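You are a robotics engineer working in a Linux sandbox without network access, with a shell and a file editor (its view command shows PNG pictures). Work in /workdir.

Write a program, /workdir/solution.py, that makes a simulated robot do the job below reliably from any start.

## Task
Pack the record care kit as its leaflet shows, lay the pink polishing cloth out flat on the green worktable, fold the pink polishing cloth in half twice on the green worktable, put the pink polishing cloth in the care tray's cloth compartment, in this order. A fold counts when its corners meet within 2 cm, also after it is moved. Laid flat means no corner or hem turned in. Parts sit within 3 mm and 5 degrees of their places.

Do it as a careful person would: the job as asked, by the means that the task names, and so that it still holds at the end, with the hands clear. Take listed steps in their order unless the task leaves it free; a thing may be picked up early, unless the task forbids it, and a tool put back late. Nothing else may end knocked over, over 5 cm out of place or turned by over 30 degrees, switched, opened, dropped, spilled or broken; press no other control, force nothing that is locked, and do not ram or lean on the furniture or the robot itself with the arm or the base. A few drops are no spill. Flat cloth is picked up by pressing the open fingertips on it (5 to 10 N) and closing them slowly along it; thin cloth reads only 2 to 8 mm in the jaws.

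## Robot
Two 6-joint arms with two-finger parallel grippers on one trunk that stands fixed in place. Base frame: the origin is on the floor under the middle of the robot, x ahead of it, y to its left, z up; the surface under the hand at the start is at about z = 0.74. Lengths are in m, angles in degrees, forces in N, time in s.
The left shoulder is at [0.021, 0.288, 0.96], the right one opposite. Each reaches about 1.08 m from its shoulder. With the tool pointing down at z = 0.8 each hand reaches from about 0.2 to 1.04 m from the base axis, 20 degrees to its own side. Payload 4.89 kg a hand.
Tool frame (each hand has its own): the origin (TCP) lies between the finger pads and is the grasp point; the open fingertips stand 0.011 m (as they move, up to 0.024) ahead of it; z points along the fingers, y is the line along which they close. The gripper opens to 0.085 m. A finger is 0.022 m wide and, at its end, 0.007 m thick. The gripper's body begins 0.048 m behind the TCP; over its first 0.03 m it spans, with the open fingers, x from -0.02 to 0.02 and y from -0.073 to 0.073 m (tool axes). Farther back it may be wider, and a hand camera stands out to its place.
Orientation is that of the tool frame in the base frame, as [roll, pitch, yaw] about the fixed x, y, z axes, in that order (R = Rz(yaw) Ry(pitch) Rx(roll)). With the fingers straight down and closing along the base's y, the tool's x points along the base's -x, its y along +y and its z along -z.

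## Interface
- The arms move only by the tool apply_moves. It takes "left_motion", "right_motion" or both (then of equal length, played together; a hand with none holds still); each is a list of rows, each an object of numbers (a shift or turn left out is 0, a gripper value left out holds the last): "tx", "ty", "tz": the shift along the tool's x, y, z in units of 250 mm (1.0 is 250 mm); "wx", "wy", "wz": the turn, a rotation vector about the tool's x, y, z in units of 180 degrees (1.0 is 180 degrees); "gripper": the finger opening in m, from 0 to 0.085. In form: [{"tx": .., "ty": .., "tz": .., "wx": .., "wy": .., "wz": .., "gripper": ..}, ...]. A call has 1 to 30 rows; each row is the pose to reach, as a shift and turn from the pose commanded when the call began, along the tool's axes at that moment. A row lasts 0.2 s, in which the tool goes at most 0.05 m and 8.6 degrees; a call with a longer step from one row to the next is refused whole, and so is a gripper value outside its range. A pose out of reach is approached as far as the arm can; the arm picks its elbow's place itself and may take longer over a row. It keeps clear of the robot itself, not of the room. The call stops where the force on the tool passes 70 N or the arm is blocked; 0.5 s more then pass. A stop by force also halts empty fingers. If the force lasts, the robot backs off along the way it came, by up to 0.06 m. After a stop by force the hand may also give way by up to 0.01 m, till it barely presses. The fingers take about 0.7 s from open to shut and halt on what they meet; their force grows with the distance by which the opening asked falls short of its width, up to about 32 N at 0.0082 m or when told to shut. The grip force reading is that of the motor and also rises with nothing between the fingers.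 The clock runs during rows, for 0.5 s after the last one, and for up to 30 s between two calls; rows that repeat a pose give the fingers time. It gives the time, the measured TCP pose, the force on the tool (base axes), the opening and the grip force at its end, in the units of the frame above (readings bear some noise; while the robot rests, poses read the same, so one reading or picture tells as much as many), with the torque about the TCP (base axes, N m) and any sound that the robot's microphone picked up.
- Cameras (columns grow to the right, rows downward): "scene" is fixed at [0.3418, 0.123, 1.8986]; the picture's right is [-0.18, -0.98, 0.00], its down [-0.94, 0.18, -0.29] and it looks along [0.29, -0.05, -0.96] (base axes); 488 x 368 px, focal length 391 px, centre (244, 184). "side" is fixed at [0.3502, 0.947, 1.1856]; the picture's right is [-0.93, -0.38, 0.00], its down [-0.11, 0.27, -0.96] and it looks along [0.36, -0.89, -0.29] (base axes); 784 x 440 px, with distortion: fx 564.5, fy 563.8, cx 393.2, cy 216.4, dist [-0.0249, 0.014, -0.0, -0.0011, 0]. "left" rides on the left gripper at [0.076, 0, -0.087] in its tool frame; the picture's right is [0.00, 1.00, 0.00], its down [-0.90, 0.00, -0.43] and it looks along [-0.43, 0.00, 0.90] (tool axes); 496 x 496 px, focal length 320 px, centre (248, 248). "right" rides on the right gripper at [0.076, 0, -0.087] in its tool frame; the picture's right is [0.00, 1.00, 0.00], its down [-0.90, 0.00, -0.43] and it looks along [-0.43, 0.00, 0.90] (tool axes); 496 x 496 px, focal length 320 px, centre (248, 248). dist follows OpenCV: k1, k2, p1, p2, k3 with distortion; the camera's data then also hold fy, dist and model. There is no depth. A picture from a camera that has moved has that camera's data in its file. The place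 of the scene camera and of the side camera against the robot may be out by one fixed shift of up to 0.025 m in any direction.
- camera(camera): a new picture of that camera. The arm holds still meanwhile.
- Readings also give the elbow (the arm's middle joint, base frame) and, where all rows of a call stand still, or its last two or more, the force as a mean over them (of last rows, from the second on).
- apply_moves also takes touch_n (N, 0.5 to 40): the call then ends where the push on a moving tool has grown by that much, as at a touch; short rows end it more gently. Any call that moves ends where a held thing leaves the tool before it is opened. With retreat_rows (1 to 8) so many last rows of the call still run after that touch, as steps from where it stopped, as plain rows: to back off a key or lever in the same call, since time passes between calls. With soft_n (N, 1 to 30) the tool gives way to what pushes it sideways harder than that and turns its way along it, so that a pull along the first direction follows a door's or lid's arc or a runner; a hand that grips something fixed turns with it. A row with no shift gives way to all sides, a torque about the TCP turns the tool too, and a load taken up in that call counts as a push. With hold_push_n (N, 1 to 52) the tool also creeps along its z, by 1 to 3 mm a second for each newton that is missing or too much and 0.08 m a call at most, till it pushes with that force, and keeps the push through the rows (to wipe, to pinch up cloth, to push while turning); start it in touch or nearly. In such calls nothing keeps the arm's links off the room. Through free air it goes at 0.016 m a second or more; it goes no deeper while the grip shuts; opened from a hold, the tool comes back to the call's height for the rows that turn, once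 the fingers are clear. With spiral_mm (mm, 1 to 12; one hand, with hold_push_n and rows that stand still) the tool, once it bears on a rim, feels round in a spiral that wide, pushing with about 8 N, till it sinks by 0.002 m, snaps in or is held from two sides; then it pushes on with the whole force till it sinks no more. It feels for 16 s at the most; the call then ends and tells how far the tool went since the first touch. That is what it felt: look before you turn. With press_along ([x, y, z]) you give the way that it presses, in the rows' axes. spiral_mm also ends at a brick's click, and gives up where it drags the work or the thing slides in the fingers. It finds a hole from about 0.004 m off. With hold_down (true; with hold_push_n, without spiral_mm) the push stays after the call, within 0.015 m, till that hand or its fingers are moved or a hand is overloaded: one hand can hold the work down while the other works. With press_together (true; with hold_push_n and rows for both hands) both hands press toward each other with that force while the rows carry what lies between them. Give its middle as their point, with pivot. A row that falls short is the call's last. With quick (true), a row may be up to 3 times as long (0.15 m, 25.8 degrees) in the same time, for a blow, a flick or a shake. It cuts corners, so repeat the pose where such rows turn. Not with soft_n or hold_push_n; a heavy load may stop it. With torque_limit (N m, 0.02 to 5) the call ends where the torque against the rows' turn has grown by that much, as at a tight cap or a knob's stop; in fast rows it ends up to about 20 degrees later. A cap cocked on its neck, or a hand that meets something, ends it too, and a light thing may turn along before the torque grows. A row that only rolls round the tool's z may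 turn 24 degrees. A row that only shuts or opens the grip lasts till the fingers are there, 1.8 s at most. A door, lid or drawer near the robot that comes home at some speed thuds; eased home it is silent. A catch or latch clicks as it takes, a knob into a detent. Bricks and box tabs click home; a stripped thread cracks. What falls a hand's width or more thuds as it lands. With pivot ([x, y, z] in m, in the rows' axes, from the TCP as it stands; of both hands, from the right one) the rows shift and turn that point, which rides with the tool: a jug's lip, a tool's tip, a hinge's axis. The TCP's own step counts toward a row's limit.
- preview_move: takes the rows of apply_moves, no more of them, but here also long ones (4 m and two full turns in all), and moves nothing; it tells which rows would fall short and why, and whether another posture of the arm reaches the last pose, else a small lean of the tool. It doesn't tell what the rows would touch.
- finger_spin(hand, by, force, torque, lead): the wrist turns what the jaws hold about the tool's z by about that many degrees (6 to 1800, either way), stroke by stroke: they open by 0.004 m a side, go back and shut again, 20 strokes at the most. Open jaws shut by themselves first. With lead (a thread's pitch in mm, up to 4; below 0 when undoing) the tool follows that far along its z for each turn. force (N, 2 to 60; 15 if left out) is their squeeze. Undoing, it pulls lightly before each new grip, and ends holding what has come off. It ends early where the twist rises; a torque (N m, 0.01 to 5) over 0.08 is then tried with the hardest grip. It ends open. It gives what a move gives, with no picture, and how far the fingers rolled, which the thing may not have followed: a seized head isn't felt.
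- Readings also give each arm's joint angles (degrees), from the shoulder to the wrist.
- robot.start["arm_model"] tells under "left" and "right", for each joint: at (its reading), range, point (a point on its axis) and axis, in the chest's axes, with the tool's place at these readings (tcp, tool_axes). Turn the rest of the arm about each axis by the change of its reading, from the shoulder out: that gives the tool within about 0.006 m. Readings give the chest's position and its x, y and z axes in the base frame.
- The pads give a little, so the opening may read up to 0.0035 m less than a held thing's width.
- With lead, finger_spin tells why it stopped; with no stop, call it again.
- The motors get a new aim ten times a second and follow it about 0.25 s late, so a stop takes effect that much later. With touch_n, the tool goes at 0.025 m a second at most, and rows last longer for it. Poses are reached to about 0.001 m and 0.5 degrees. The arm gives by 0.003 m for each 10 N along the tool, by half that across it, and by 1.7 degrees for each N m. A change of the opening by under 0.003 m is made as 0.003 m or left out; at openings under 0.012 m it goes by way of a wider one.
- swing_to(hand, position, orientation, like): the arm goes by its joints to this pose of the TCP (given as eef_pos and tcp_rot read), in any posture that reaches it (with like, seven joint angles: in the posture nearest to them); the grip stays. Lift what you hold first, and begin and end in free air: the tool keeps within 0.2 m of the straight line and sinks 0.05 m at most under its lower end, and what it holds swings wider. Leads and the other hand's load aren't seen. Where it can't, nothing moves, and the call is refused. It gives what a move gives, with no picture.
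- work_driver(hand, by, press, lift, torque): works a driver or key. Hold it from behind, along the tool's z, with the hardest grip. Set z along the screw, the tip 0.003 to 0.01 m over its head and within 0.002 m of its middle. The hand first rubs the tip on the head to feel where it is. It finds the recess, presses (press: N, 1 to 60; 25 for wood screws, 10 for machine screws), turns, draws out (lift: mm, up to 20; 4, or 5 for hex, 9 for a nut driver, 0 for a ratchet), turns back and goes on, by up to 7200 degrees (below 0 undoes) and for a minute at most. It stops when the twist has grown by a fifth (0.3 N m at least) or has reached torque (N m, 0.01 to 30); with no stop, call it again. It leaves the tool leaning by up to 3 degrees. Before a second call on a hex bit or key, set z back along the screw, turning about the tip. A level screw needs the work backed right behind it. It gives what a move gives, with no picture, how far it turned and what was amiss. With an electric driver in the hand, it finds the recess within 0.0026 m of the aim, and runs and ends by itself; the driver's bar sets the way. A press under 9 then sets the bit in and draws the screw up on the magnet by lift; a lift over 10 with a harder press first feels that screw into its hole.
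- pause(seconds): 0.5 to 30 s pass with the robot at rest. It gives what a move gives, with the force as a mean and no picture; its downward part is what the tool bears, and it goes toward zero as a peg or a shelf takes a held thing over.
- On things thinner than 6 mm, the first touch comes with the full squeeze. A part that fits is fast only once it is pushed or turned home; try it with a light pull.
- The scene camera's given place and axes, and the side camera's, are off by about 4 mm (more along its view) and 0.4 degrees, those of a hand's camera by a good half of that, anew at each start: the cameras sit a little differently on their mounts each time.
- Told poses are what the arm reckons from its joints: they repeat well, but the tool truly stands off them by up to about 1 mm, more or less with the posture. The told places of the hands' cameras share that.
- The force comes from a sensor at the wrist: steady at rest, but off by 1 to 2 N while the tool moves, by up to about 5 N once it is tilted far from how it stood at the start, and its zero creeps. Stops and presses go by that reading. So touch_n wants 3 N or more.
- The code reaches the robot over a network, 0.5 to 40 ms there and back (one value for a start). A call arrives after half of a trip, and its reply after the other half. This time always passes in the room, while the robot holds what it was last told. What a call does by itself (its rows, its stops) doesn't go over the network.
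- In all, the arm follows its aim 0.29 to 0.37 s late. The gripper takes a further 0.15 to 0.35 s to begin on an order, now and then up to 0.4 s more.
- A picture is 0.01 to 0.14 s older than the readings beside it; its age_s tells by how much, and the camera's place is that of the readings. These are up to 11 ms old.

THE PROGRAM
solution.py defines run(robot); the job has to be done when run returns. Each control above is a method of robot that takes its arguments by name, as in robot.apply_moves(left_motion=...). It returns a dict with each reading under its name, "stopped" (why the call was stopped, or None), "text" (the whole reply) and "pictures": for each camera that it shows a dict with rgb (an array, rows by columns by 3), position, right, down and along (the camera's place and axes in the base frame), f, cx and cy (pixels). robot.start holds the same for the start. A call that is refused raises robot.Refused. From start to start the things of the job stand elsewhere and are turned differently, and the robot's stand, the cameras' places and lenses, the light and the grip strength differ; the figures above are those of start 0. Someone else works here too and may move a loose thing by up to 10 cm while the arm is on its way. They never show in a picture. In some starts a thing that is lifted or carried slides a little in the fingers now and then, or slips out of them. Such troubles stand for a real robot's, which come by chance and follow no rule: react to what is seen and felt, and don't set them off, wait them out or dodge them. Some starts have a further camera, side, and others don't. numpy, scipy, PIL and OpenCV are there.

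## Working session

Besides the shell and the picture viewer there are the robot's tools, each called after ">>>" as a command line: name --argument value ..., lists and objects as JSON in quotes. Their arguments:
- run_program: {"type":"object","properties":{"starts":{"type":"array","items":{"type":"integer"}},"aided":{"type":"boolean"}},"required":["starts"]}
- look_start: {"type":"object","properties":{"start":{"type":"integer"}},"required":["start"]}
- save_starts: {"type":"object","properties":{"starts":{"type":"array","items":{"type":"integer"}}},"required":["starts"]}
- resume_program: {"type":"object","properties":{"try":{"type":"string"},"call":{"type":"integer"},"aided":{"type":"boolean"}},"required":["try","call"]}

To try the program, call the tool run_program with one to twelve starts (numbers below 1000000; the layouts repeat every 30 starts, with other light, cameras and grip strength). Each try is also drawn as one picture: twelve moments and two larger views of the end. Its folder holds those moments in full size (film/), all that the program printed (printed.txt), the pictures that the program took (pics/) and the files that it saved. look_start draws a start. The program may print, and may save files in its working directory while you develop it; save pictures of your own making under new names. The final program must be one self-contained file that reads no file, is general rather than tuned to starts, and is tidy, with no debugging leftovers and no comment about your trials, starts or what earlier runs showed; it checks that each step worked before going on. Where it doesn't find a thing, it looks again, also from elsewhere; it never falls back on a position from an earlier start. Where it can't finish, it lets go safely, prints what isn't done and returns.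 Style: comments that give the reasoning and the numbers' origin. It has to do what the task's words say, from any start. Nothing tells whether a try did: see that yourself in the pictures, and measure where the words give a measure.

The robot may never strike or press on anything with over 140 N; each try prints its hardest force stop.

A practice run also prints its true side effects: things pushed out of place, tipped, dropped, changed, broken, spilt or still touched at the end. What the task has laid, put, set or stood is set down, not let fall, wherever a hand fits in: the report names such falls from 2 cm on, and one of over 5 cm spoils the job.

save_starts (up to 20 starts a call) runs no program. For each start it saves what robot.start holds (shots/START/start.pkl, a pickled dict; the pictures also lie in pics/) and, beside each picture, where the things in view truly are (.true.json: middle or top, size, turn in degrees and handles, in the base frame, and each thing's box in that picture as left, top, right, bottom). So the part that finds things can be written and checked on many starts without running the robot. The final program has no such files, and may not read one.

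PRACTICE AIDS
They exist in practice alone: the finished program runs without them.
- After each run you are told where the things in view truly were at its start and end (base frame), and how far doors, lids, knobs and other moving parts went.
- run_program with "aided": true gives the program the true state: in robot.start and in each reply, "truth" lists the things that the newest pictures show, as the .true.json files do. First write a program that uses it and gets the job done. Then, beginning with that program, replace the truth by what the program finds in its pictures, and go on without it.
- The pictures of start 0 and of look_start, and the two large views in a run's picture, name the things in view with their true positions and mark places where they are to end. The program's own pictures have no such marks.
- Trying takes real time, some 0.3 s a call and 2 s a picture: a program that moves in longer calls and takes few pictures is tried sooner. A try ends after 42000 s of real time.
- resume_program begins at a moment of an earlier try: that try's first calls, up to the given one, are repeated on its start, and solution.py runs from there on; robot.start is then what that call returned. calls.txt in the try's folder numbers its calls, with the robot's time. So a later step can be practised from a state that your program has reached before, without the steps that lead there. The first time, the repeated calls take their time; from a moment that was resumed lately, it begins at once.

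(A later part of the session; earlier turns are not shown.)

```bash
cd /workdir && cat dev/k5.py && cat dev/k0.py && cat src/66_fold.py
```

```text
LIMIT[0] = 800
EDGE_PINCHES = ((0.006, 0.040), (0.012, 0.050)); STOW_REACH = 0.043
OVER_THE_RIM = OVER_THE_RIM[:-1] + ((STOW_REACH, POCKET_FLOOR + 0.006),)
def moved(tag, S, u, out):
    T = look_truth()[0][ORDER]; SPY[0].camera('left')
    log('R', tag, 'out', f0((T - S)[:, :2] @ out), 'al', f0((T - S)[:, :2] @ u), 'gaps %.1f %.1f' % tuple(1000 * F_[0].arms.gap(h) for h in HANDS))
F_ = []

def hem_side(view, origin, u, out):
    pink = ndimage.binary_opening(pink_in(view), iterations=1)
    P = view.on_plane(np.argwhere(pink)[:, ::-1], TABLE_Z + 0.003)[:, :2] - origin
    a, b = P[np.hypot(*P.T) < 0.17] @ u, P[np.hypot(*P.T) < 0.17] @ out
    hem = np.mean([b[abs(a - at) < 0.008].max() for at in (-0.045, 0.045)])
    near, far = (a[np.argmax(b + sign * a)] for sign in (-1, 1))
    return np.array([hem, (far + near) / 2, (far - near) / 2])
def arch(f, cloth):
    out = cloth.axis(LEFT); u = AX[0] = -left_of(out); heading, way = bearing(out), left_of(out); F_[:] = [f]; arms = f.arms
    S = strip_order(u)[0]
    v = RNG.choice([0.010, 0.022]); lean = RNG.choice([10, 20]); s = RNG.choice([0.052, 0.066]); depth = RNG.choice([0.002, 0.009]); drag = RNG.choice([0.04, 0.09]); up = 0.024; splay = 8 if v < 0.015 else 12
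    log('R arch v%.0f s%.0f depth%.0f drag%.0f' % tuple(1000 * np.array([v, s, depth, drag])), 'lean', lean)
    top = cloth.edge(-out) + v * out; hem = cloth.edge(out) - depth * out
    first = f.pinches('right', heading, [(top, 0.046)], (4 - splay) * out)[0]
    wait = f.pinches('left', heading - 180, [(hem + 0.012 * out, WIDE_OPEN)])[0]
    f.approach(left=wait, right=first)
    before = hem_side(f.bench.look('left'), hem, u, out)
    f.set_down(right=first); _pi(f, ['right'], firmly=True)
    arms.move(step=0.008, turn=5, settle=1, right=with_tip(level(top, TABLE_Z + up), f.yaw('right'), (4 - splay - lean) * out))
    after = hem_side(f.bench.look('left'), hem, u, out); moved('raised', S, u, out); side()
    shift, along, pre = (after - before) * [1, 1, -1]
    opening = np.clip(2 * (s - pre - 0.0035), 0.046, WIDE_OPEN); s = opening / 2 + pre + 0.0035
    log('R seen', f0(1000 * before), '|', f0(1000 * after), 'open %.0f s %.0f' % (1000 * opening, 1000 * s))
    left = f.pinches('left', heading - 180, [(hem + shift * out + along * u, opening)])[0]
    arms.move(left=shifted(left.frame, 0.07 * UP), grip={'left': opening})
    log('R down', f.set_down(left=left)); SPY[0].camera('left'); f.press(['left'], 10)
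    apart, higher = dist(top, hem) - 0.002, s - 0.018
    base = hem + shift * out + along * u
    goal = with_tip(level(base - apart * out, TABLE_Z + 0.004 + higher), f.yaw('right'), -splay * out)
    count = 6; gaps = np.linspace(arms.gap('left'), 0, count + 1)
    steps = [None] + list(gaps[1:] * (gaps[1:] > 0.012)) + [None] * 3
    lefts = [shifted(arms.aim['left'], 0.6 * (fingertip(gap) - fingertip(gaps[0])) * UP) for gap in np.pad(np.maximum(gaps, 0.006), (1, 2), 'edge')]
    rights = [arms.aim['right']] * 2 + arms.line('right', arms.aim['right'], goal, count) + [goal] * 2
    arms.play({'left': lefts, 'right': rights}, {'left': steps}, sprung=True)
    log('R closed', arms.reply['stopped'], '%.1f' % (1000 * arms.gap('left')))
    if arms.reply['stopped']: arms.move(right=goal, grip={'left': 0.0}, settle=3)
    f.lift(HANDS, 0.010); moved('clamped', S, u, out); side()
    if not f.holds(*HANDS): f.let_go(*HANDS); return
    hang = CLOTH_SIDE / 2 - s; yaws = {h: f.yaw(h) for h in HANDS}; lead = 33
    def both(point, phi):
        plate = np.cos(np.radians(phi)) * UP + np.sin(np.radians(phi)) * level(way)
        return {'left': f.reaching('left', point, yaws['left'], phi * way), 'right': f.reaching('right', point - level(apart * out) + higher * plate, yaws['right'], phi * way - splay * out)}
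    def go(poses, **k): return arms.move(**k, **{h: [p[h] for p in poses] for h in HANDS})
    end = f.spot + (0.075 - higher) * way + apart / 2 * out; start = end - (hang + drag) * way; here = f.tip('left')[:2]
    go([both(level(here, TABLE_Z + hang + 0.015), 0)], step=0.025, settle=1); SPY[0].camera('left'); side(); rec('plumb')
    go([both(level(start, TABLE_Z + hang + 0.02), lead)], step=0.03, settle=1); SPY[0].camera('left'); side(); rec('hang')
    go([both(level(start + run * way, TABLE_Z + z), lead) for z, run in trailing(hang, drag, 0.008)[::2]] + [both(level(end, TABLE_Z + 0.008), lead)], step=0.03, settle=1); SPY[0].camera('left'); side(); rec('laid')
    arms.set_grip(left=0.022); arms.move(step=0.02, left=[shifted(arms.aim['left'], level(0.035 * out, 0.004)), shifted(arms.aim['left'], level(0.07 * out, 0.04))]); SPY[0].camera('left'); rec('left off')
    arms.move(step=0.015, right=[f.reaching('right', level(end - apart * out + (higher * np.sin(np.radians(a)) + x) * way, TABLE_Z + 0.006 + higher * np.cos(np.radians(a))), yaws['right'], lead * way - splay * out) for a, x in ((60, 0.002), (90, 0.006))])
    f.place = end - 0.06 * out
    f.let_go('right')
    cloth = f.see((0.34, 0.42), TABLE_Z + 0.004)
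    if rec('free', cloth=cloth) < 30:
        ok = f.put_away(cloth); rec('stowed %s' % ok)
def body(r, f):
    cloth = flat_and_strip(f); SPY[0].tag = 'fold_twice'
    u = -left_of(cloth.axis(LEFT)); rec_strip('strip', u)
    arch(f, cloth)
run = guarded(body)
import random as _random
RNG = _random.Random()
ORDER = [0, 1, 2, 3]; AX = [AHEAD]
def look_truth():
    SPY[0].camera('scene'); return np.array(TRUTH['pink polishing cloth']['own_corners']) * 1000, 1000 * (TRUTH['pink polishing cloth']['top_z'] - TABLE_Z)
def side(): SPY[0].camera('side' if 'side' in SPY[0].start.get('pictures', {'side': 1}) else 'scene')
def f0(a): return ' '.join('%4.0f' % x for x in a)
def strip_order(u):
    S, top = look_truth(); far = np.argsort(-S[:, :2] @ u)
    # the upper layer is the one whose corners are higher on average
    a, b = far[:2]; na = [k for k in far[2:] if (k - a) % 2][0]; nb = [k for k in far[2:] if k != na][0]
    ORDER[:] = [a, b, nb, na] if S[a, 2] + S[na, 2] > S[b, 2] + S[nb, 2] else [b, a, na, nb]
    return S[ORDER], top
def rec_strip(tag, u):
    S, top = strip_order(u); v = left_of(u)
    log('R', tag, 'far', f0([(S[1] - S[0])[:2] @ u, (S[1] - S[0])[:2] @ v]), 'near', f0([(S[2] - S[3])[:2] @ u, (S[2] - S[3])[:2] @ v]), 'z', f0(S[:, 2] - 740), 'top %.0f' % top, 'ord', ''.join(map(str, ORDER)))
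    return S
def rec(tag, u=None, cloth=None):
    u = AX[0] if u is None else u
    F, top = look_truth(); F = F[ORDER]; D = F - F[0]
    err = max(dist(a, b) for a in F for b in F)
    log('R', tag, '| al', f0(D[1:, :2] @ u), 'lat', f0(D[1:, :2] @ left_of(u)), 'dz', f0(D[1:, 2]), 'top %.0f' % top, '| err %.0f' % err, '' if cloth is None else 'spans %s' % (1000 * cloth.spans()).round())
    return err
def flat_and_strip(f):
    for _ in range(2):
        cloth = f.lay_flat()
        f.fold_once(cloth); cloth = f.see((0.34, 0.42, 0.48), TABLE_Z + 0.002)
        if lies_folded(cloth, CLOTH_SIDE): return cloth
        log('R badstrip')
    raise GiveUp('no strip')
def iron(f, hand, points, yaw, force=12.0, opening=0.022):
    """Press the fingertips down at each point."""
    for k, point in enumerate(points):
        p = f.pinches(hand, yaw, [(point, opening)])
        if not p: log('R noiron'); return
        if k == 0: f.approach(**{hand: p[0]})
        f.arms.move(**{hand: [at_height(f.arms.aim[hand], max(f.arms.aim[hand][2, 3], p[0].frame[2, 3] + 0.025)), shifted(p[0].frame, 0.025 * UP)]})
        f.arms.play({hand: [shifted(p[0].frame, h * UP) for h in (0.012, 0.004, 0.003 - GIVE * force, 0.003 - GIVE * force, 0.003 - GIVE * force, 0.003 - GIVE * force)]}, sprung=True)
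        log('  IRON', f.arms.force(hand))
        f.arms.move(**{hand: shifted(p[0].frame, 0.025 * UP)})
LIMIT[0] = 900
cheat()
# ------------------------------------------------------------------------------------------------
# Folding and stowing the cloth
# ------------------------------------------------------------------------------------------------

FOLD_OPENINGS = (0.046, 0.054, 0.040)   # narrower jaws raise no pleat, much wider ones a flat-topped one
STRIP_OPENINGS = [0.047, 0.050]         # the pleat has to be so high that its inner layer reaches the pads
STRIP_HEADING = 15                      # nearer to straight ahead, the two wrists would meet
HALF_HANG = 0.113                       # how far half the cloth hangs below the fingertips, less the pleat
LEAD = 30                               # the hands' lean into the way they go as they lay a fold down
EDGE_PINCHES = ((0.012, 0.050), (0.015, 0.060))
STOW_REACH = 0.036                      # the held place ends this far beyond the compartment's middle
RUN_UP = 0.17                           # from this far before that middle the cloth is drawn straight in
OVER_THE_RIM = ((-0.15, TRAY_TOP + 0.022), (-0.10, TRAY_TOP + 0.029), (-0.03, TRAY_TOP + 0.022),
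                (0.015, TRAY_TOP), (STOW_REACH, POCKET_FLOOR + 0.006))
TWO_PLEATS = 0.00305
FOLD_TRIES = 5


def lies_folded(cloth, length):
    """Whether the outline is that of a neat fold, half the cloth's side wide and that long.

    A fold's bulge and the blur add some 5 mm to each span; layers that miss each other add their offset.
    """
    excess = cloth.spans() - [CLOTH_SIDE / 2, length]
    return (excess.min() > -0.015 and excess.max() < 0.018 and cloth.sides().min() > CLOTH_SIDE / 2 - 0.018
            and cloth.area > 0.9 * length * CLOTH_SIDE / 2)


class Folder(Flattener):
    """Folds the flat cloth twice and lays it into the tray."""

    def lay_doubled(self, heading, new_heading, way, end, hang, drag):
        """Lift the cloth by the two ends of the fold to be, turn it, and lay it down with that fold at `end`.

        Its halves hang alike, so their corners meet without being aimed at. They flare by some 25 mm, which
        the lean and the drag take out of the half that comes to lie underneath.
        """
        tips = np.array([self.tip(hand)[:2] for hand in HANDS])
        middle, start, tracks = tips.mean(0), end - (hang + drag) * way, {}
        for hand, side in SIDES.items():
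            tracks[hand] = []
            for share in np.linspace(0, 1, 6):
                turn = share * (new_heading - heading)
                point = middle + share * (start - middle) + side[1] * dist(*tips) / 2 * toward(heading + turn)
                tracks[hand].append(self.reaching(hand, level(point, TABLE_Z + hang + 0.022),
                                                  self.yaw(hand) + turn, self.lean(hand) + share * LEAD * way))
        self.place = end - 0.06 * way
        if self.arms.move(step=0.03, settle=2, **tracks):
            self.drape(HANDS, way, trailing(hang, drag), LEAD)

    def fold_once(self, cloth):
        """Double the cloth from the middles of its side hems, into a strip that points at the robot."""
        outs = {hand: cloth.axis(side) for hand, side in SIDES.items()}
        heading, way = bearing(outs["left"]), toward(STRIP_HEADING - 90)
        points = {hand: cloth.edge(out) - 0.010 * out for hand, out in outs.items()}
        if self.take(**{hand: self.pinches(hand, heading, [(points[hand], opening) for opening in FOLD_OPENINGS])
                        for hand in HANDS}):
            self.lay_doubled(heading, STRIP_HEADING, way, self.spot + 0.05 * way, HALF_HANG, drag=0.075)
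        self.let_go(*HANDS)

    def bite_again(self, hand, pinch):
        """Set the pleat down, open astride it and gather as much again, while the other hand keeps its hold."""
        self.lift(HANDS, -0.007)
        self.arms.play({hand: [self.arms.aim[hand]] * 4}, {hand: pinch.opening})
        self.arms.play({hand: [shifted(pinch.frame, 0.003 * UP)] * 2})
        self.close([hand], firmly=True)
        self.lift([OTHER[hand]], 0.007)

    def fold_twice(self, cloth):
        """Double the strip from the middles of its long sides: its fold on the right, its hems on the left.

        The pads overhang the edges, so that both layers rise. The right hand leans off to leave the wrists room.
        """
        out = cloth.axis(LEFT)
        heading, way = bearing(out), left_of(out)
        hems, fold = cloth.edge(out) - 0.006 * out, cloth.edge(-out) + 0.009 * out
        left = self.pinches("left", heading - 180, [(hems, opening) for opening in STRIP_OPENINGS])
        right = self.pinches("right", heading, [(fold, opening) for opening in STRIP_OPENINGS], -5 * out)
        if self.take({"firmly": True}, left=left, right=right):
            # At the hems nothing ties the lower layer to the upper one, and a low pleat of it can spring out.
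            if self.arms.gap("left") < TWO_PLEATS:
                self.bite_again("left", left[-1])
            if self.holds(*HANDS):
                self.lay_doubled(heading, heading, way, self.spot + 0.075 * way, HALF_HANG, drag=0.125)
        self.let_go(*HANDS)

    @property
    def bay(self):
        return apply(self.bench.tray, [CLOTH_BAY[0], 0, 0])[:2]

    def way_in(self):
        """Points on the table that the cloth is drawn past, and the way along which it then enters the tray."""
        to_foam = unit(self.bench.tray[:2, 3] - self.bay)
        if to_foam @ LEFT < 0:
            return [self.bay - RUN_UP * to_foam], to_foam
        # The compartment is at the tray's other end. The cloth goes along behind the tray, and a little
        # too far, since what trails cuts the corner.
        way = left_of(to_foam)
        return [self.bay - (RUN_UP + 0.02) * way + ahead * to_foam for ahead in (0.46, -0.24)], way

    def plan_stowing(self, edge, out, way):
        """A hand that can take the cloth at this edge and end in the compartment, its pinches and its yaw."""
        turn, end = wrap(bearing(way) - bearing(out)), self.bay + STOW_REACH * way
        for hand in ("right", "left"):
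            for yaw in self.yaws_for(hand, edge, bearing(out) + 90, end, turn):
                # The hand leans so that one finger stands on the table and the other on the four layers.
                pinches = self.pinches(hand, yaw, [(edge - depth * out, opening) for depth, opening in EDGE_PINCHES],
                                       5 * out)
                released = with_tip(level(end + 0.012 * way, POCKET_FLOOR + 0.006), yaw + turn)
                if pinches and self.is_clear(hand, released, 0.030):
                    return hand, pinches, yaw
        return None

    def stow(self, cloth):
        """Take the folded cloth by its second fold, which wraps all its layers, and draw it over the rim.

        Its loose corners stay on the ground, one on the other; hanging free they would part.
        """
        out = cloth.axis(-AHEAD)
        points, way = self.way_in()
        plan = self.plan_stowing(cloth.edge(out), out, way)
        if plan is None:
            return
        hand, pinches, yaw = plan
        if self.take({"drift": -out}, **{hand: pinches}):
            held = self.tip(hand)[:2]
            legs = list(zip([held] + points, points))
            turns = [np.clip(wrap(bearing(goal - start) - bearing(out)), -60, 120) for start, goal in legs]
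            # It is first turned on the spot, so that it is never pushed.
            radius = dist(held, cloth.middle)
            path = [self.reaching(hand, level(held + radius * (toward(bearing(out) + turn) - out), TABLE_Z + 0.02), yaw + turn)
                    for turn in np.linspace(0, turns[0], 5)[1:]]
            legs[0] = tip_of(path[-1])[:2], points[0]
            path += [self.reaching(hand, level(start + share * (goal - start), TABLE_Z + 0.035), yaw + turn)
                     for (start, goal), turn in zip(legs, turns) for share in (0.3, 0.7)]
            yaw += wrap(bearing(way) - bearing(out))
            path += [self.reaching(hand, level(self.bay + run * way, z), yaw) for run, z in OVER_THE_RIM]
            if self.arms.move(step=0.022, **{hand: path[:-3]}):
                self.midway(hand)
                if self.arms.move(step=0.018, settle=1, **{hand: path[-3:]}):
                    self.midway(hand)
                    # The hand moves on as it opens, so that the rear finger doesn't push the upper layer back.
                    self.arms.play({hand: [shifted(self.arms.aim[hand], level(run * way))
                                           for run in (0, 0.004, 0.008, 0.012, 0.012)]},
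                                   {hand: [0.016, 0.023, 0.030, None, None]})
                    self.place = self.bay
        self.let_go(hand)

    def midway(self, hand):
        pass

    def fold(self, cloth):
        """Fold the flat cloth twice; returns its outline, or None if a fold isn't neat."""
        for step, length, z in ((self.fold_once, CLOTH_SIDE, 0.002), (self.fold_twice, CLOTH_SIDE / 2, 0.004)):
            before = cloth.area
            for _ in range(3):
                step(cloth)
                cloth = self.see((0.34, 0.42, 0.48), TABLE_Z + z)
                if cloth.area < 0.95 * before:      # else the hands missed it, and it lies as it did
                    break
            if not lies_folded(cloth, length):
                return None
        return cloth

    def put_away(self, cloth):
        """Stow the folded cloth, and tell whether it then lies in its compartment, still folded."""
        for _ in range(3):
            self.bench.track_tray([self.view_of(self.bench.tray[:2, 3], 0.36)])
            self.stow(cloth)
            cloth = self.see((0.30, 0.40), POCKET_FLOOR + 0.004)
            if self.ground_at(cloth.middle) > TABLE_Z:
                break
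            cloth = Outline.find(cloth.view, TABLE_Z + 0.004)
            if not lies_folded(cloth, CLOTH_SIDE / 2):
                return False
        self.bench.track_tray([self.view_of(self.bench.tray[:2, 3], 0.36)])
        points = apply(inverse(self.bench.tray), np.insert(cloth.points, 2, 0, axis=1)) - [CLOTH_BAY[0], 0, 0]
        # Laying it down leaves a wave or two in it, so its outline is less even than on the table.
        return outside(CLOTH_BAY[1], points).max() < 0.002 and abs(cloth.spans() - CLOTH_SIDE / 2).max() < 0.027

    def finish(self):
        """Lay flat, fold and stow; whatever goes amiss on the way, the cloth is laid flat again."""
        self.survey()
        for _ in range(FOLD_TRIES):
            cloth = self.fold(self.lay_flat())
            if cloth and self.put_away(cloth):
                return
        raise GiveUp("the cloth does not lie neatly folded in its compartment")
```

```bash
cd /workdir && cat dev/raw.py && for s in 421 126 140; do grep -n -E "^ *(R |[0-9.]+ .*camera)" runs/068_start$s/log.txt | tail -40 | cut -c1-150; ls runs/068_start$s/pics | tail -45 | tr '\n' ' '; echo; done
```

```text
"""raw.py cols RUN:n,n ... : raw pictures (CROP=x0,y0,x1,y1 SC=scale)"""
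import sys,os; from util import *
ims=[];lab=[]; c=[int(x) for x in os.environ.get('CROP','0,0,784,496').split(',')]
for a in sys.argv[2:]:
    run,ns=a.split(':')
    for n in ns.split(','):
        im=load(f'/workdir/runs/{run.replace("_","_start") if "start" not in run else run}/v{int(n):03d}.pkl')['pic']['rgb'][c[1]:c[3],c[0]:c[2]]
        s=float(os.environ.get('SC',1)); ims.append(cv2.resize(im,None,fx=s,fy=s,interpolation=cv2.INTER_CUBIC if s>1 else cv2.INTER_AREA)); lab.append(f'{run} v{n}')
sheet(ims,int(sys.argv[1]),labels=lab)
137:R strip far   -3   -3 near   -1   -2 z    3    1    1    2 top 14 ord 0123
139:R arch v10 s66 depth9 drag40 lean 20
153:R raised out  -14  -10  -16  -16 al  -14  -12   10   12 gaps 85.1 3.0
155:R seen   11   -2  127 |    0   -4  115 open 85 s 58
159:R down True
163:R closed None 4.6
167:R clamped out   -6   -7   -2   -2 al  -50  -41   47   53 gaps 4.6 3.0
173:R plumb | al   12  -34  -27 lat  -16  -16   -4 dz   -4   -4    1 top 141 | err 46 
178:R hang | al   -2  -46  -34 lat  -16  -12    0 dz  -16  -16   -6 top 137 | err 50 
183:R laid | al   13   -4   -6 lat  -19  -19  -10 dz    6  -14   -8 top 55 | err 26 
188:R left off | al   15   15   -5 lat  -18  -22  -10 dz    5    0    1 top 55 | err 27 
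201:R free | al   15   14   -3 lat  -19  -21   -8 dz    5   -1    0 top 29 | err 26 spans [136. 146.]
232:R stowed False | al   70   71   57 lat   40   40   32 dz   12    8  -13 top 42 | err 82 
153_left.png 154_side.json 154_side.png 156_left.json 156_left.png 157_side.json 157_side.png 158_scene.json 158_scene.png 160_left.json 160_left.png 161_side.json 161_side.png 162_scene.json 162_scene.png 164_left.json 164_left.png 165_side.json 165_side.png 166_scene.json 166_scene.png 169_left.json 169_left.png 170_scene.json 170_scene.png 172_scene.json 172_scene.png 178_right.json 178_right.png 179_scene.json 179_scene.png 181_right.json 181_right.png 188_right.json 188_right.png 193_scene.json 193_scene.png 198_right.json 198_right.png 200_right.json 200_right.png 201_scene.json 201_scene.png 202_scene.json 202_scene.png 
221:R strip far   -1    0 near   -0   -1 z    3    1    1    3 top 6 ord 1230
223:R arch v10 s52 depth2 drag40 lean 10
238:R raised out  -17  -17  -18  -19 al  -10   -8    8    7 gaps 84.8 3.1
240:R seen    2   -0  130 |   -8   -0  121 open 80 s 52
244:R down True
249:R closed None 4.8
253:R clamped out   -4   -3    0   -1 al  -51  -49   53   53 gaps 3.9 3.1
259:R plumb | al   -8  -15  -19 lat    0   -1   -0 dz   -3   -3    0 top 141 | err 19 
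264:R hang | al   -6  -11  -17 lat    2   -2   -4 dz   -4   -9   -9 top 138 | err 19 
269:R laid | al    1   -0   -9 lat    2   -4   -1 dz   -2   -3   -3 top 50 | err 10 
274:R left off | al    1   -0   -9 lat    2   -4   -1 dz   -2   -3   -3 top 50 | err 10 
287:R free | al    2    1   -7 lat    0   -2    2 dz   -2   -3   -3 top 15 | err 9 spans [130. 133.]
318:R stowed True | al   -2   -0   -5 lat    1   -1   -8 dz   -3   -4   -4 top 30 | err 10 
221_left.png 222_side.json 222_side.png 224_left.json 224_left.png 225_side.json 225_side.png 226_scene.json 226_scene.png 228_left.json 228_left.png 229_side.json 229_side.png 230_scene.json 230_scene.png 232_left.json 232_left.png 233_side.json 233_side.png 234_scene.json 234_scene.png 237_left.json 237_left.png 238_scene.json 238_scene.png 240_scene.json 240_scene.png 246_right.json 246_right.png 247_scene.json 247_scene.png 249_right.json 249_right.png 255_right.json 255_right.png 260_scene.json 260_scene.png 265_right.json 265_right.png 267_right.json 267_right.png 268_scene.json 268_scene.png 269_scene.json 269_scene.png 
137:R strip far   -8   -3 near   -2   -1 z    3    1    2    4 top 14 ord 0123
139:R arch v10 s66 depth2 drag90 lean 20
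154:R raised out  -12  -10  -17  -17 al  -13  -12   13   15 gaps 85.3 3.6
156:R seen    2   -2  131 |  -10   -1  117 open 85 s 60
160:R down True
164:R closed None 4.3
168:R clamped out   -1   -2   -5   -5 al  -54  -48   48   52 gaps 3.6 3.6
174:R plumb | al  -24  -52  -47 lat   -7  -18   -5 dz   -2   -5    1 top 142 | err 55 
179:R hang | al  -12  -51  -40 lat   -2  -12    1 dz   -3  -17  -10 top 137 | err 55 
184:R laid | al    0    9  -10 lat   -7  -17   -6 dz   -1   -2   -2 top 58 | err 22 
189:R left off | al    0    9  -10 lat   -7  -17   -6 dz   -2   -3   -3 top 58 | err 22 
202:R free | al    1   10   -7 lat   -8  -17   -4 dz   -2   -3   -3 top 27 | err 22 spans [135. 142.]
233:R stowed False | al   25   33   29 lat   20   24   17 dz  -12  -14  -14 top 36 | err 43 
155_left.png 156_side.json 156_side.png 158_left.json 158_left.png 159_side.json 159_side.png 160_scene.json 160_scene.png 162_left.json 162_left.png 163_side.json 163_side.png 164_scene.json 164_scene.png 166_left.json 166_left.png 167_side.json 167_side.png 168_scene.json 168_scene.png 171_left.json 171_left.png 172_scene.json 172_scene.png 174_scene.json 174_scene.png 180_right.json 180_right.png 181_scene.json 181_scene.png 183_right.json 183_right.png 190_right.json 190_right.png 194_scene.json 194_scene.png 199_right.json 199_right.png 201_right.json 201_right.png 202_scene.json 202_scene.png 203_scene.json 203_scene.png 
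```

```bash
cd /workdir && cat src/62_hands.py && cat dev/c0.py
```

```text
# ------------------------------------------------------------------------------------------------
# Handling cloth
# ------------------------------------------------------------------------------------------------

AHEAD, LEFT = np.eye(2)
SIDES = {"left": LEFT, "right": -LEFT}
ASIDE = {"left": tool([0.42, 0.62, 1.02]), "right": tool([0.45, -0.30, 1.02])}
LIGHT_PRESS = 7.0                   # the middle of what the job's notes give for a pinch
FIRM_PRESS = 17.0
CLOSING_STEP = 0.012
GIVE = 0.00038                      # per newton: the arm's 0.3 mm, and a little for pads and cloth
FULL_STRETCH = 0.98                 # beyond this the elbow is so straight that moves fall short

# A way to take the cloth: the tool's pose with its fingertips on the ground, and the opening it starts from.
Pinch = collections.namedtuple("Pinch", "frame opening")


def level(vector, z=0.0):
    return np.array([*vector[:2], z])


def tip_of(frame):
    return apply(frame, [0, 0, fingertip(0.0)])


def with_tip(point, yaw=0.0, lean=(0.0, 0.0)):
    """Like tool(), but with the shut fingertips at the point."""
    frame = tool(np.zeros(3), yaw, lean)
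    return shifted(frame, point - tip_of(frame))


def pinch_at(point, yaw, opening, lean, ground):
    rotation = tool(np.zeros(3), yaw, lean)[:3, :3]
    rise = abs(rotation[2, :2]) @ [0.011, opening / 2 + 0.007]
    return Pinch(pose(level(point, ground + rise) - rotation[:, 2] * fingertip(opening), rotation), opening)


def trailing(length, drag, low=0.006):
    """Marks for laying down a cloth that hangs that far, and dragging it on by that much.

    A cloth dragged over the ground sags so that it spans about 1 - height^2 of its length. On that
    parabola it stays taut: its lower edge trails instead of being tucked under, and it doesn't arch.
    """
    return [(low + (length - low) * height, (length + drag - 0.012) * (1 - height ** 2))
            for height in np.linspace(1, 0, 11)] + [(low, length + drag)]


class ClothHands:
    """Looks at the cloth, takes it, lays it and lets it go."""

    def __init__(self, bench):
        self.bench, self.arms = bench, bench.arms
        self.plan = Plan((0.15, -0.30), (1.15, 0.80), 0.005)
        self.bare = None            # the cells of the plan where nothing but the cloth lies on the table
        self.far_x = None           # where the shelf begins
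        self.spot = None            # the middle of the place where the cloth is laid out
        self.place = None           # where it was last seen or laid

    def rise(self):
        # An arm that is folded up close to the trunk only comes free forward.
        for ahead in (0.0, 0.06):
            low = {hand: at_height(shifted(frame, level(ahead * AHEAD)), SAFE_Z)
                   for hand, frame in self.arms.aim.items() if frame[2, 3] < SAFE_Z - 0.005}
            if low:
                self.arms.move(**low)

    def aside(self, hand):
        """Out of the other hand's way and view. If that one bars the way, it goes first."""
        for mover in (hand, OTHER[hand], hand):
            if dist(self.arms.aim[hand][:3, 3], ASIDE[hand][:3, 3]) > 0.05:
                self.arms.travel(**{mover: ASIDE[mover]})

    def view_of(self, point, height, stances=(("right", 0), ("right", -115), ("left", 0), ("left", 90))):
        """A view from above by the first hand and yaw that reach; the right camera is the calibrated one."""
        for hand, yaw in stances:
            frame = overlook(point, height, yaw)
            if self.arms.stretch(hand, frame) < FULL_STRETCH:
                break
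        self.rise()
        self.aside(OTHER[hand])
        self.arms.travel(grip={hand: WIDE_OPEN}, **{hand: frame})
        return self.bench.look(hand)

    def survey(self):
        """Map the bare table left of the tray, and choose a spot with room that both hands reach."""
        bare = np.zeros(self.plan.shape, bool)
        for point in ((0.55, 0.10), (0.70, 0.25), (0.66, 0.46)):
            view = self.view_of(point, 0.46, [("left", 90)])
            image, seen = self.plan.straighten(view, np.maximum(view.odds("table"), pink_in(view)), TABLE_Z)
            bare |= seen & (image > 0.5)
            cloth = Outline.find(view)
            self.place = cloth.middle if cloth else self.place
        self.bare = ndimage.binary_opening(ndimage.binary_fill_holes(ndimage.binary_closing(bare, iterations=2)),
                                           iterations=3)
        if not self.bare.any():
            raise GiveUp("no bare table was found for the cloth")
        # The shelf overhangs the table's far edge by 50 mm.
        self.far_x = self.plan.points[self.bare][:, 0].max() - 0.06
        free = self.bare & (self.plan.points[..., 0] < self.far_x - 0.03)
        for part, frame in self.bench.places().items():
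            # A hand's camera sticks out by 0.1 m, low enough to meet a bottle.
            free &= dist(self.plan.points, part.middle(frame)[:2]) > part.radius + 0.07 * (part.height > 0.05)
        room = ndimage.distance_transform_cdt(np.pad(free, 1))[1:-1, 1:-1] * self.plan.cell
        # 50 mm all round the flat cloth is enough. Of such places the one toward the right arm is taken.
        merit = 10 * np.minimum(room, CLOTH_SIDE / 2 + 0.05) - dist(self.plan.points, [0.58, 0.0])
        self.spot = self.plan.place(np.unravel_index(merit.argmax(), merit.shape))

    def see(self, heights=(0.40, 0.44, 0.48), z=TABLE_Z + 0.002):
        """The cloth's whole outline. If it isn't where it was, the table is searched."""
        aims = [self.spot + shift for shift in ([0, 0], [0.15, 0.2], [-0.1, 0.2], [0, -0.3], [0, -0.6])]
        for aim in aims if self.place is None else [self.place] + aims:
            for height in heights:
                aim = np.array([np.clip(aim[0], 0.42, min(self.far_x - 0.12, 0.86)), aim[1]])
                cloth = Outline.find(self.view_of(aim, height), z)
                if cloth is None:
                    break
                aim = self.place = cloth.middle
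                if cloth.real.all():
                    break
            if cloth is not None:
                return cloth
        raise GiveUp("the cloth was not found")

    def ground_at(self, point):
        """The height of what lies under the cloth there."""
        if outside(TRAY_SIZE, apply(inverse(self.bench.tray), level(point))) < 0:
            return POCKET_FLOOR
        return TABLE_Z if self.plan.read(self.bare, point) > 0.5 else BOARD_Z

    def is_clear(self, hand, frame, opening):
        """Whether the arm reaches this pose, and the hand there is clear of all but the table and the cloth."""
        points = apply(frame, hand_points(opening)) + 0.005 * UP
        low = points[points[:, 2] < BOARD_Z, :2]
        return (self.arms.stretch(hand, frame) < FULL_STRETCH and dist(frame[:2, 3], self.arms.axis[hand]) > 0.29
                and all(self.plan.read(self.bare, point) > 0.5 for point in low[::5])
                and points[:, 0].max() < self.far_x and self.bench.clearance(points) > 0.003)

    def pinches(self, hand, yaw, ways, roll=(0.0, 0.0), ground=TABLE_Z):
        """A pinch for each (point, opening), leaning along the pads if reach or room ask for it; or None."""
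        for lean in (0, 8, -8, 16, -16, 24, -24):
            pinches = [pinch_at(point, yaw, opening, roll + lean * toward(yaw), ground) for point, opening in ways]
            if all(self.is_clear(hand, *pinch) for pinch in pinches):
                return pinches
        return None

    def reaching(self, hand, point, yaw, lean=(0.0, 0.0)):
        """The pose with the fingertips at the point, leaning toward the arm's shoulder as far as its reach needs."""
        for angle in range(0, 42, 2):
            frame = with_tip(point, yaw, lean + angle * unit(self.arms.axis[hand] - point[:2]))
            if self.arms.stretch(hand, frame) < FULL_STRETCH - 0.01:
                break
        return frame

    def yaws_for(self, hand, point, yaw, goal, turn):
        """Those of the jaws' two like yaws from which the wrist can go on to the goal, turning that much."""
        slack, slack_later = self.arms.slack_yaw(hand, point), self.arms.slack_yaw(hand, goal)
        options = slack + wrap(yaw + np.array([0, 180]) - slack)
        return [option for option in options
                if max(abs(option - slack), abs(option + turn - slack_later)) < WRIST_RANGE - 10]

    def tip(self, hand):
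        return tip_of(self.arms.aim[hand])

    def yaw(self, hand):
        return self.arms.split(hand, self.arms.aim[hand])[1]

    def lean(self, hand):
        return -left_of(np.degrees(self.arms.split(hand, self.arms.aim[hand])[0][:2]))

    def holds(self, *hands):
        """Empty jaws shut to 0.4 mm or less; cloth keeps them 0.7 mm apart or more."""
        return all(0.0006 < self.arms.gap(hand) < 0.016 for hand in hands)

    def approach(self, **pinches):
        """Bring the hands over these pinches; a hand that has none makes way."""
        self.rise()
        if len(pinches) == 1:
            self.aside(OTHER[next(iter(pinches))])
        else:
            # A hand that is over the cloth makes way first, so that the two come in from their own sides.
            self.arms.travel(**{hand: shifted(pinches[hand].frame, level(0.08 * SIDES[hand], 0.16)) for hand in HANDS})
        return self.arms.travel(grip={hand: pinch.opening for hand, pinch in pinches.items()},
                                **{hand: shifted(pinch.frame, 0.10 * UP) for hand, pinch in pinches.items()})

    def set_down(self, **pinches):
        """Lower the open fingertips till they all but touch."""
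        def above(hand, height):
            return shifted(pinches[hand].frame, height * UP)

        return (self.arms.move(grip={hand: pinch.opening for hand, pinch in pinches.items()}, settle=2,
                               **{hand: above(hand, 0.03) for hand in pinches})
                and self.arms.play({hand: [above(hand, height) for height in (0.015, 0.006, 0.003, 0.003)]
                                    for hand in pinches}))

    def lift(self, hands, height):
        return self.arms.move(settle=1, **{hand: shifted(self.arms.pose(hand), height * UP) for hand in hands})

    def press(self, hands, force):
        """Bear down steadily, by aiming as much lower as the arm gives. hold_push_n hunts at such forces."""
        for _ in range(3):
            missing = {hand: force - self.arms.force(hand)[2] for hand in hands}
            if max(map(abs, missing.values())) > 2.0:
                self.arms.play({hand: [shifted(self.arms.aim[hand], -GIVE * missing[hand] * UP)] * 3
                                for hand in hands}, sprung=True)

    def close(self, hands, firmly=False, drift=(0.0, 0.0)):
        """Press with the open fingertips, and close them in steps.

        Pressed firmly, a lower layer is gathered as much as the upper one. With a drift, the hand follows
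        the closing that way, so that the finger on that side stays where it is.
        """
        # Cloth that slides from under a finger ends the call, so it is taken up again where it stopped.
        for _ in range(3):
            if firmly:
                self.press(hands, FIRM_PRESS)
            count = max(5, round(max(map(self.arms.gap, hands)) / CLOSING_STEP * (2 if any(drift) else 1)))
            tracks, steps = {}, {}
            for hand in hands:
                gaps = np.linspace(self.arms.gap(hand), 0, count + 1)
                steps[hand] = [None] * 3 + list(gaps[1:] * (gaps[1:] > 0.012))
                tracks[hand] = [self.arms.aim[hand]] * (3 + count)
                if firmly or any(drift):
                    # The fingers begin a row later than the arm, and their tips advance as they close.
                    steps[hand] += [None] * 3
                    tracks[hand] = [shifted(self.arms.aim[hand], level((gaps[0] - gap) / 2 * np.array(drift),
                                                                       firmly * 0.6 * (fingertip(gap) - fingertip(gaps[0]))))
                                    for gap in np.pad(np.maximum(gaps, 0.006), (3, 2), "edge")]
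            self.arms.play(tracks, steps, **{"sprung": True} if firmly else {"hold_push_n": LIGHT_PRESS})
            if not self.arms.reply["stopped"]:
                break
        # Friction on the table may stall the fingers; they finish as the hand comes off it.
        self.lift(hands, 0.010)

    def take(self, manner=None, **choices):
        """Each hand tries its list of pinches till it has cloth; tell whether all then have."""
        if not all(choices.values()) or not self.approach(**{hand: pinches[0] for hand, pinches in choices.items()}):
            return False
        for pinches in zip(*choices.values()):
            empty = {hand: pinch for hand, pinch in zip(choices, pinches) if not self.holds(hand)}
            if self.set_down(**empty):
                self.close(empty, **manner or {})
            if self.holds(*choices):
                return True
        return False

    def drape(self, hands, way, marks, lean=0.0, ground=TABLE_Z, **pace):
        """Lower what hangs from the hands while they move that way, so that it lies out behind them.

        The marks give the fingertips' height over the ground and the way they have gone by then.
        A hand that is lower than the other stays that much lower.
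        """
        tracks, top = {}, max(self.tip(hand)[2] for hand in hands)
        for hand in hands:
            start, yaw = self.tip(hand) + (ground - top) * UP, self.yaw(hand)
            splay = left_of(way) * (self.lean(hand) @ left_of(way))
            tracks[hand] = [self.reaching(hand, start + level(way * run, height), yaw, splay + lean * way)
                            for height, run in marks]
        return self.arms.move(**{"step": 0.035, **pace}, **tracks) and self.holds(*hands)

    def unpinch(self, hands, opening):
        """Open the fingers while they press, which draws the pinched pleat flat again."""
        openings = [None] * 3 + list(np.linspace(0.016, opening, 4))
        self.arms.play({hand: [backed_off(self.arms.aim[hand], fingertip(gap or 0.0) - fingertip(0.0)) for gap in openings]
                        for hand in hands}, {hand: openings for hand in hands}, hold_push_n=4.0)

    def let_go(self, *hands):
        """Open close over the ground, and draw the fingers out along their length."""
        for _ in range(4):
            heights = {hand: self.tip(hand)[2] - self.ground_at(self.tip(hand)[:2]) for hand in hands if self.holds(hand)}
            high = {hand: shifted(self.arms.aim[hand], (0.015 - height) * UP) for hand, height in heights.items() if height > 0.028}
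            if high:
                self.arms.move(step=0.025, **high)
        self.arms.set_grip(**{hand: max(self.arms.gap(hand), 0.022) for hand in hands})
        self.arms.move(step=0.025, **{hand: backed_off(self.arms.aim[hand], 0.05) for hand in hands})

def truth(tag):
    t = TRUTH.get('pink polishing cloth')
    if not t: return np.zeros((4, 3))
    C = np.array(t['own_corners']); d = lambda i, j: '%.0f' % (1000 * dist(C[i], C[j]))
    log('CLOTH', tag, *['%.0f,%.0f,%.0f' % tuple((c - [0, 0, TABLE_Z]) * 1000) for c in C], 'open', t['lies_open'], 'top %.0f' % (1000 * (t['top_z'] - TABLE_Z)), 'd', d(0, 1), d(1, 2), d(2, 3), d(3, 0), 'x', d(0, 2), d(1, 3)); LAST[:] = C; return C
LAST = np.zeros((4, 3))
def who(tip):
    d = dist(LAST[:, :2], tip); return '*%d' % d.argmin() if d.min() < 0.015 else '-'
_see = ClothHands.see
def see(self, *a, **k):
    o = _see(self, *a, **k); C = truth('see'); q = o.quad()
    log('  OUT sides', (dist(q, np.roll(q, -1, 0)) * 1000).round(), 'span', (1000 * o.spans()).round(), 'area %.3f' % (o.area / CLOTH_SIDE ** 2), 'FLAT' * bool(lies_flat(o)), o.real.all(), *['%.0f,%.0f:%.2f%s' % (*c.tip * 1000, c.chance, who(c.tip)) for c in sorted(o.corners(), key=lambda c: -c.chance)[:5]])
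    return o
ClothHands.see = see
_lg = ClothHands.let_go
def lg(self, *hands, **kw):
    SPY[0].camera('scene'); truth('letgo'); _lg(self, *hands, **kw)
ClothHands.let_go = lg
_dr = ClothHands.drape
def dr(self, hands, *a, **kw):
    SPY[0].camera('side' if 'side' in SPY[0].start.get('pictures', {'side': 1}) else 'scene'); truth('hanging')
    log('  GRIP', *['%s:%s/%.0f' % (h[0], dist(LAST, self.tip(h)).argmin(), 1000 * dist(LAST, self.tip(h)).min()) for h in hands], '%.0f' % (1000 * dist(*map(self.tip, HANDS))), a[0])
    return _dr(self, hands, *a, **kw)
ClothHands.drape = dr
_pi = ClothHands.close
def pi(self, hands, **k):
    g = {h: self.arms.gap(h) for h in hands}; _pi(self, hands, **k)
    if SPY[0].tag.startswith(('fold_twice', 'stow')): SPY[0].camera(list(hands)[0]); truth('taken')
    log('  PINCH', *['%s %.0f,%.0f g%.0f lean%.0f -> %.1f;' % (h[0], *self.tip(h)[:2] * 1000, g[h] * 1000, np.hypot(*self.lean(h)), 1000 * self.arms.gap(h)) for h in hands])
ClothHands.close = pi
_su = ClothHands.survey
def su(self):
    _su(self); log('SPOT', self.spot, self.far_x, TRUTH.get('green worktable', {}).get('top'))
ClothHands.survey = su
trace(Flattener, 'smooth', 'spread', 'pull', 'draw', 'lay_flat', enter=True); trace(Folder, 'fold_once', 'fold_twice', 'stow', 'put_away', enter=True); trace(ClothHands, 'take', 'drape')

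def prepare(robot):
    """Stock, the two parts left of the board, survey."""
    r = Spy(robot); SPY.append(r); bench = Bench(r)
    bench.take_stock(); _pickle.dump((bench.mount, bench.tray), open('mount.pkl', 'wb'))
    if not _os.environ.get('NOPACK'):
        packer = Packer(bench)
        for part in [p for p in KIT if TN[p.name].startswith(('silver', 'blue'))]:
            for k in range(1, 5):
                if part not in bench.packed and (part not in bench.loose or part.middle(bench.loose[part])[1] > bench.tray[1, 3] + 0.12 or k > 1): packer.pack(part, k)
    f = Folder(bench); f.survey(); return r, f
def variant(n, salt=0):
    import zlib
    return zlib.crc32(repr((salt, SPY[0].start['pictures']['scene']['rgb'][::40, ::40].sum())).encode()) % n
def guarded(body):
    def run(robot):
        try: body(*prepare(robot)); log('DONE')
        except GiveUp as e: log('GIVEUP', e)
        except Exception:
            import traceback; log('CRASH', traceback.format_exc())
        SPY[0].camera('scene'); truth('end')
    return run
def cheat():
    """Corner chances and pairs from the truth."""
    def worth(self, c): return (1.0 if dist(LAST[:, :2], c.tip).min() < 0.009 else 0.3 if who(c.tip) != '-' else 0.05) * c.chance * 0.4 ** sum(dist(c.tip, p) < 0.04 for p in self.tried)
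    Flattener.worth = worth
    old = Flattener.pairs
    def pairs(self, cloth, corners):
        odd = lambda a, b: (dist(LAST[:, :2], a.tip).argmin() - dist(LAST[:, :2], b.tip).argmin()) % 2
        return sorted([(w * (1 if odd(a, b) else 0.05), a, b) for w, a, b in old(self, cloth, corners)], key=lambda e: -e[0])
    Flattener.pairs = pairs
LIMIT = [4800]
_see2 = ClothHands.see
def see2(self, *a, **k):
    if _time.time() - SPY[0].t0 > LIMIT[0] and SPY[0].tag.startswith('lay_flat'):
        _see2(self, *a, **k); raise GiveUp('dev time')
    return _see2(self, *a, **k)
ClothHands.see = see2
```

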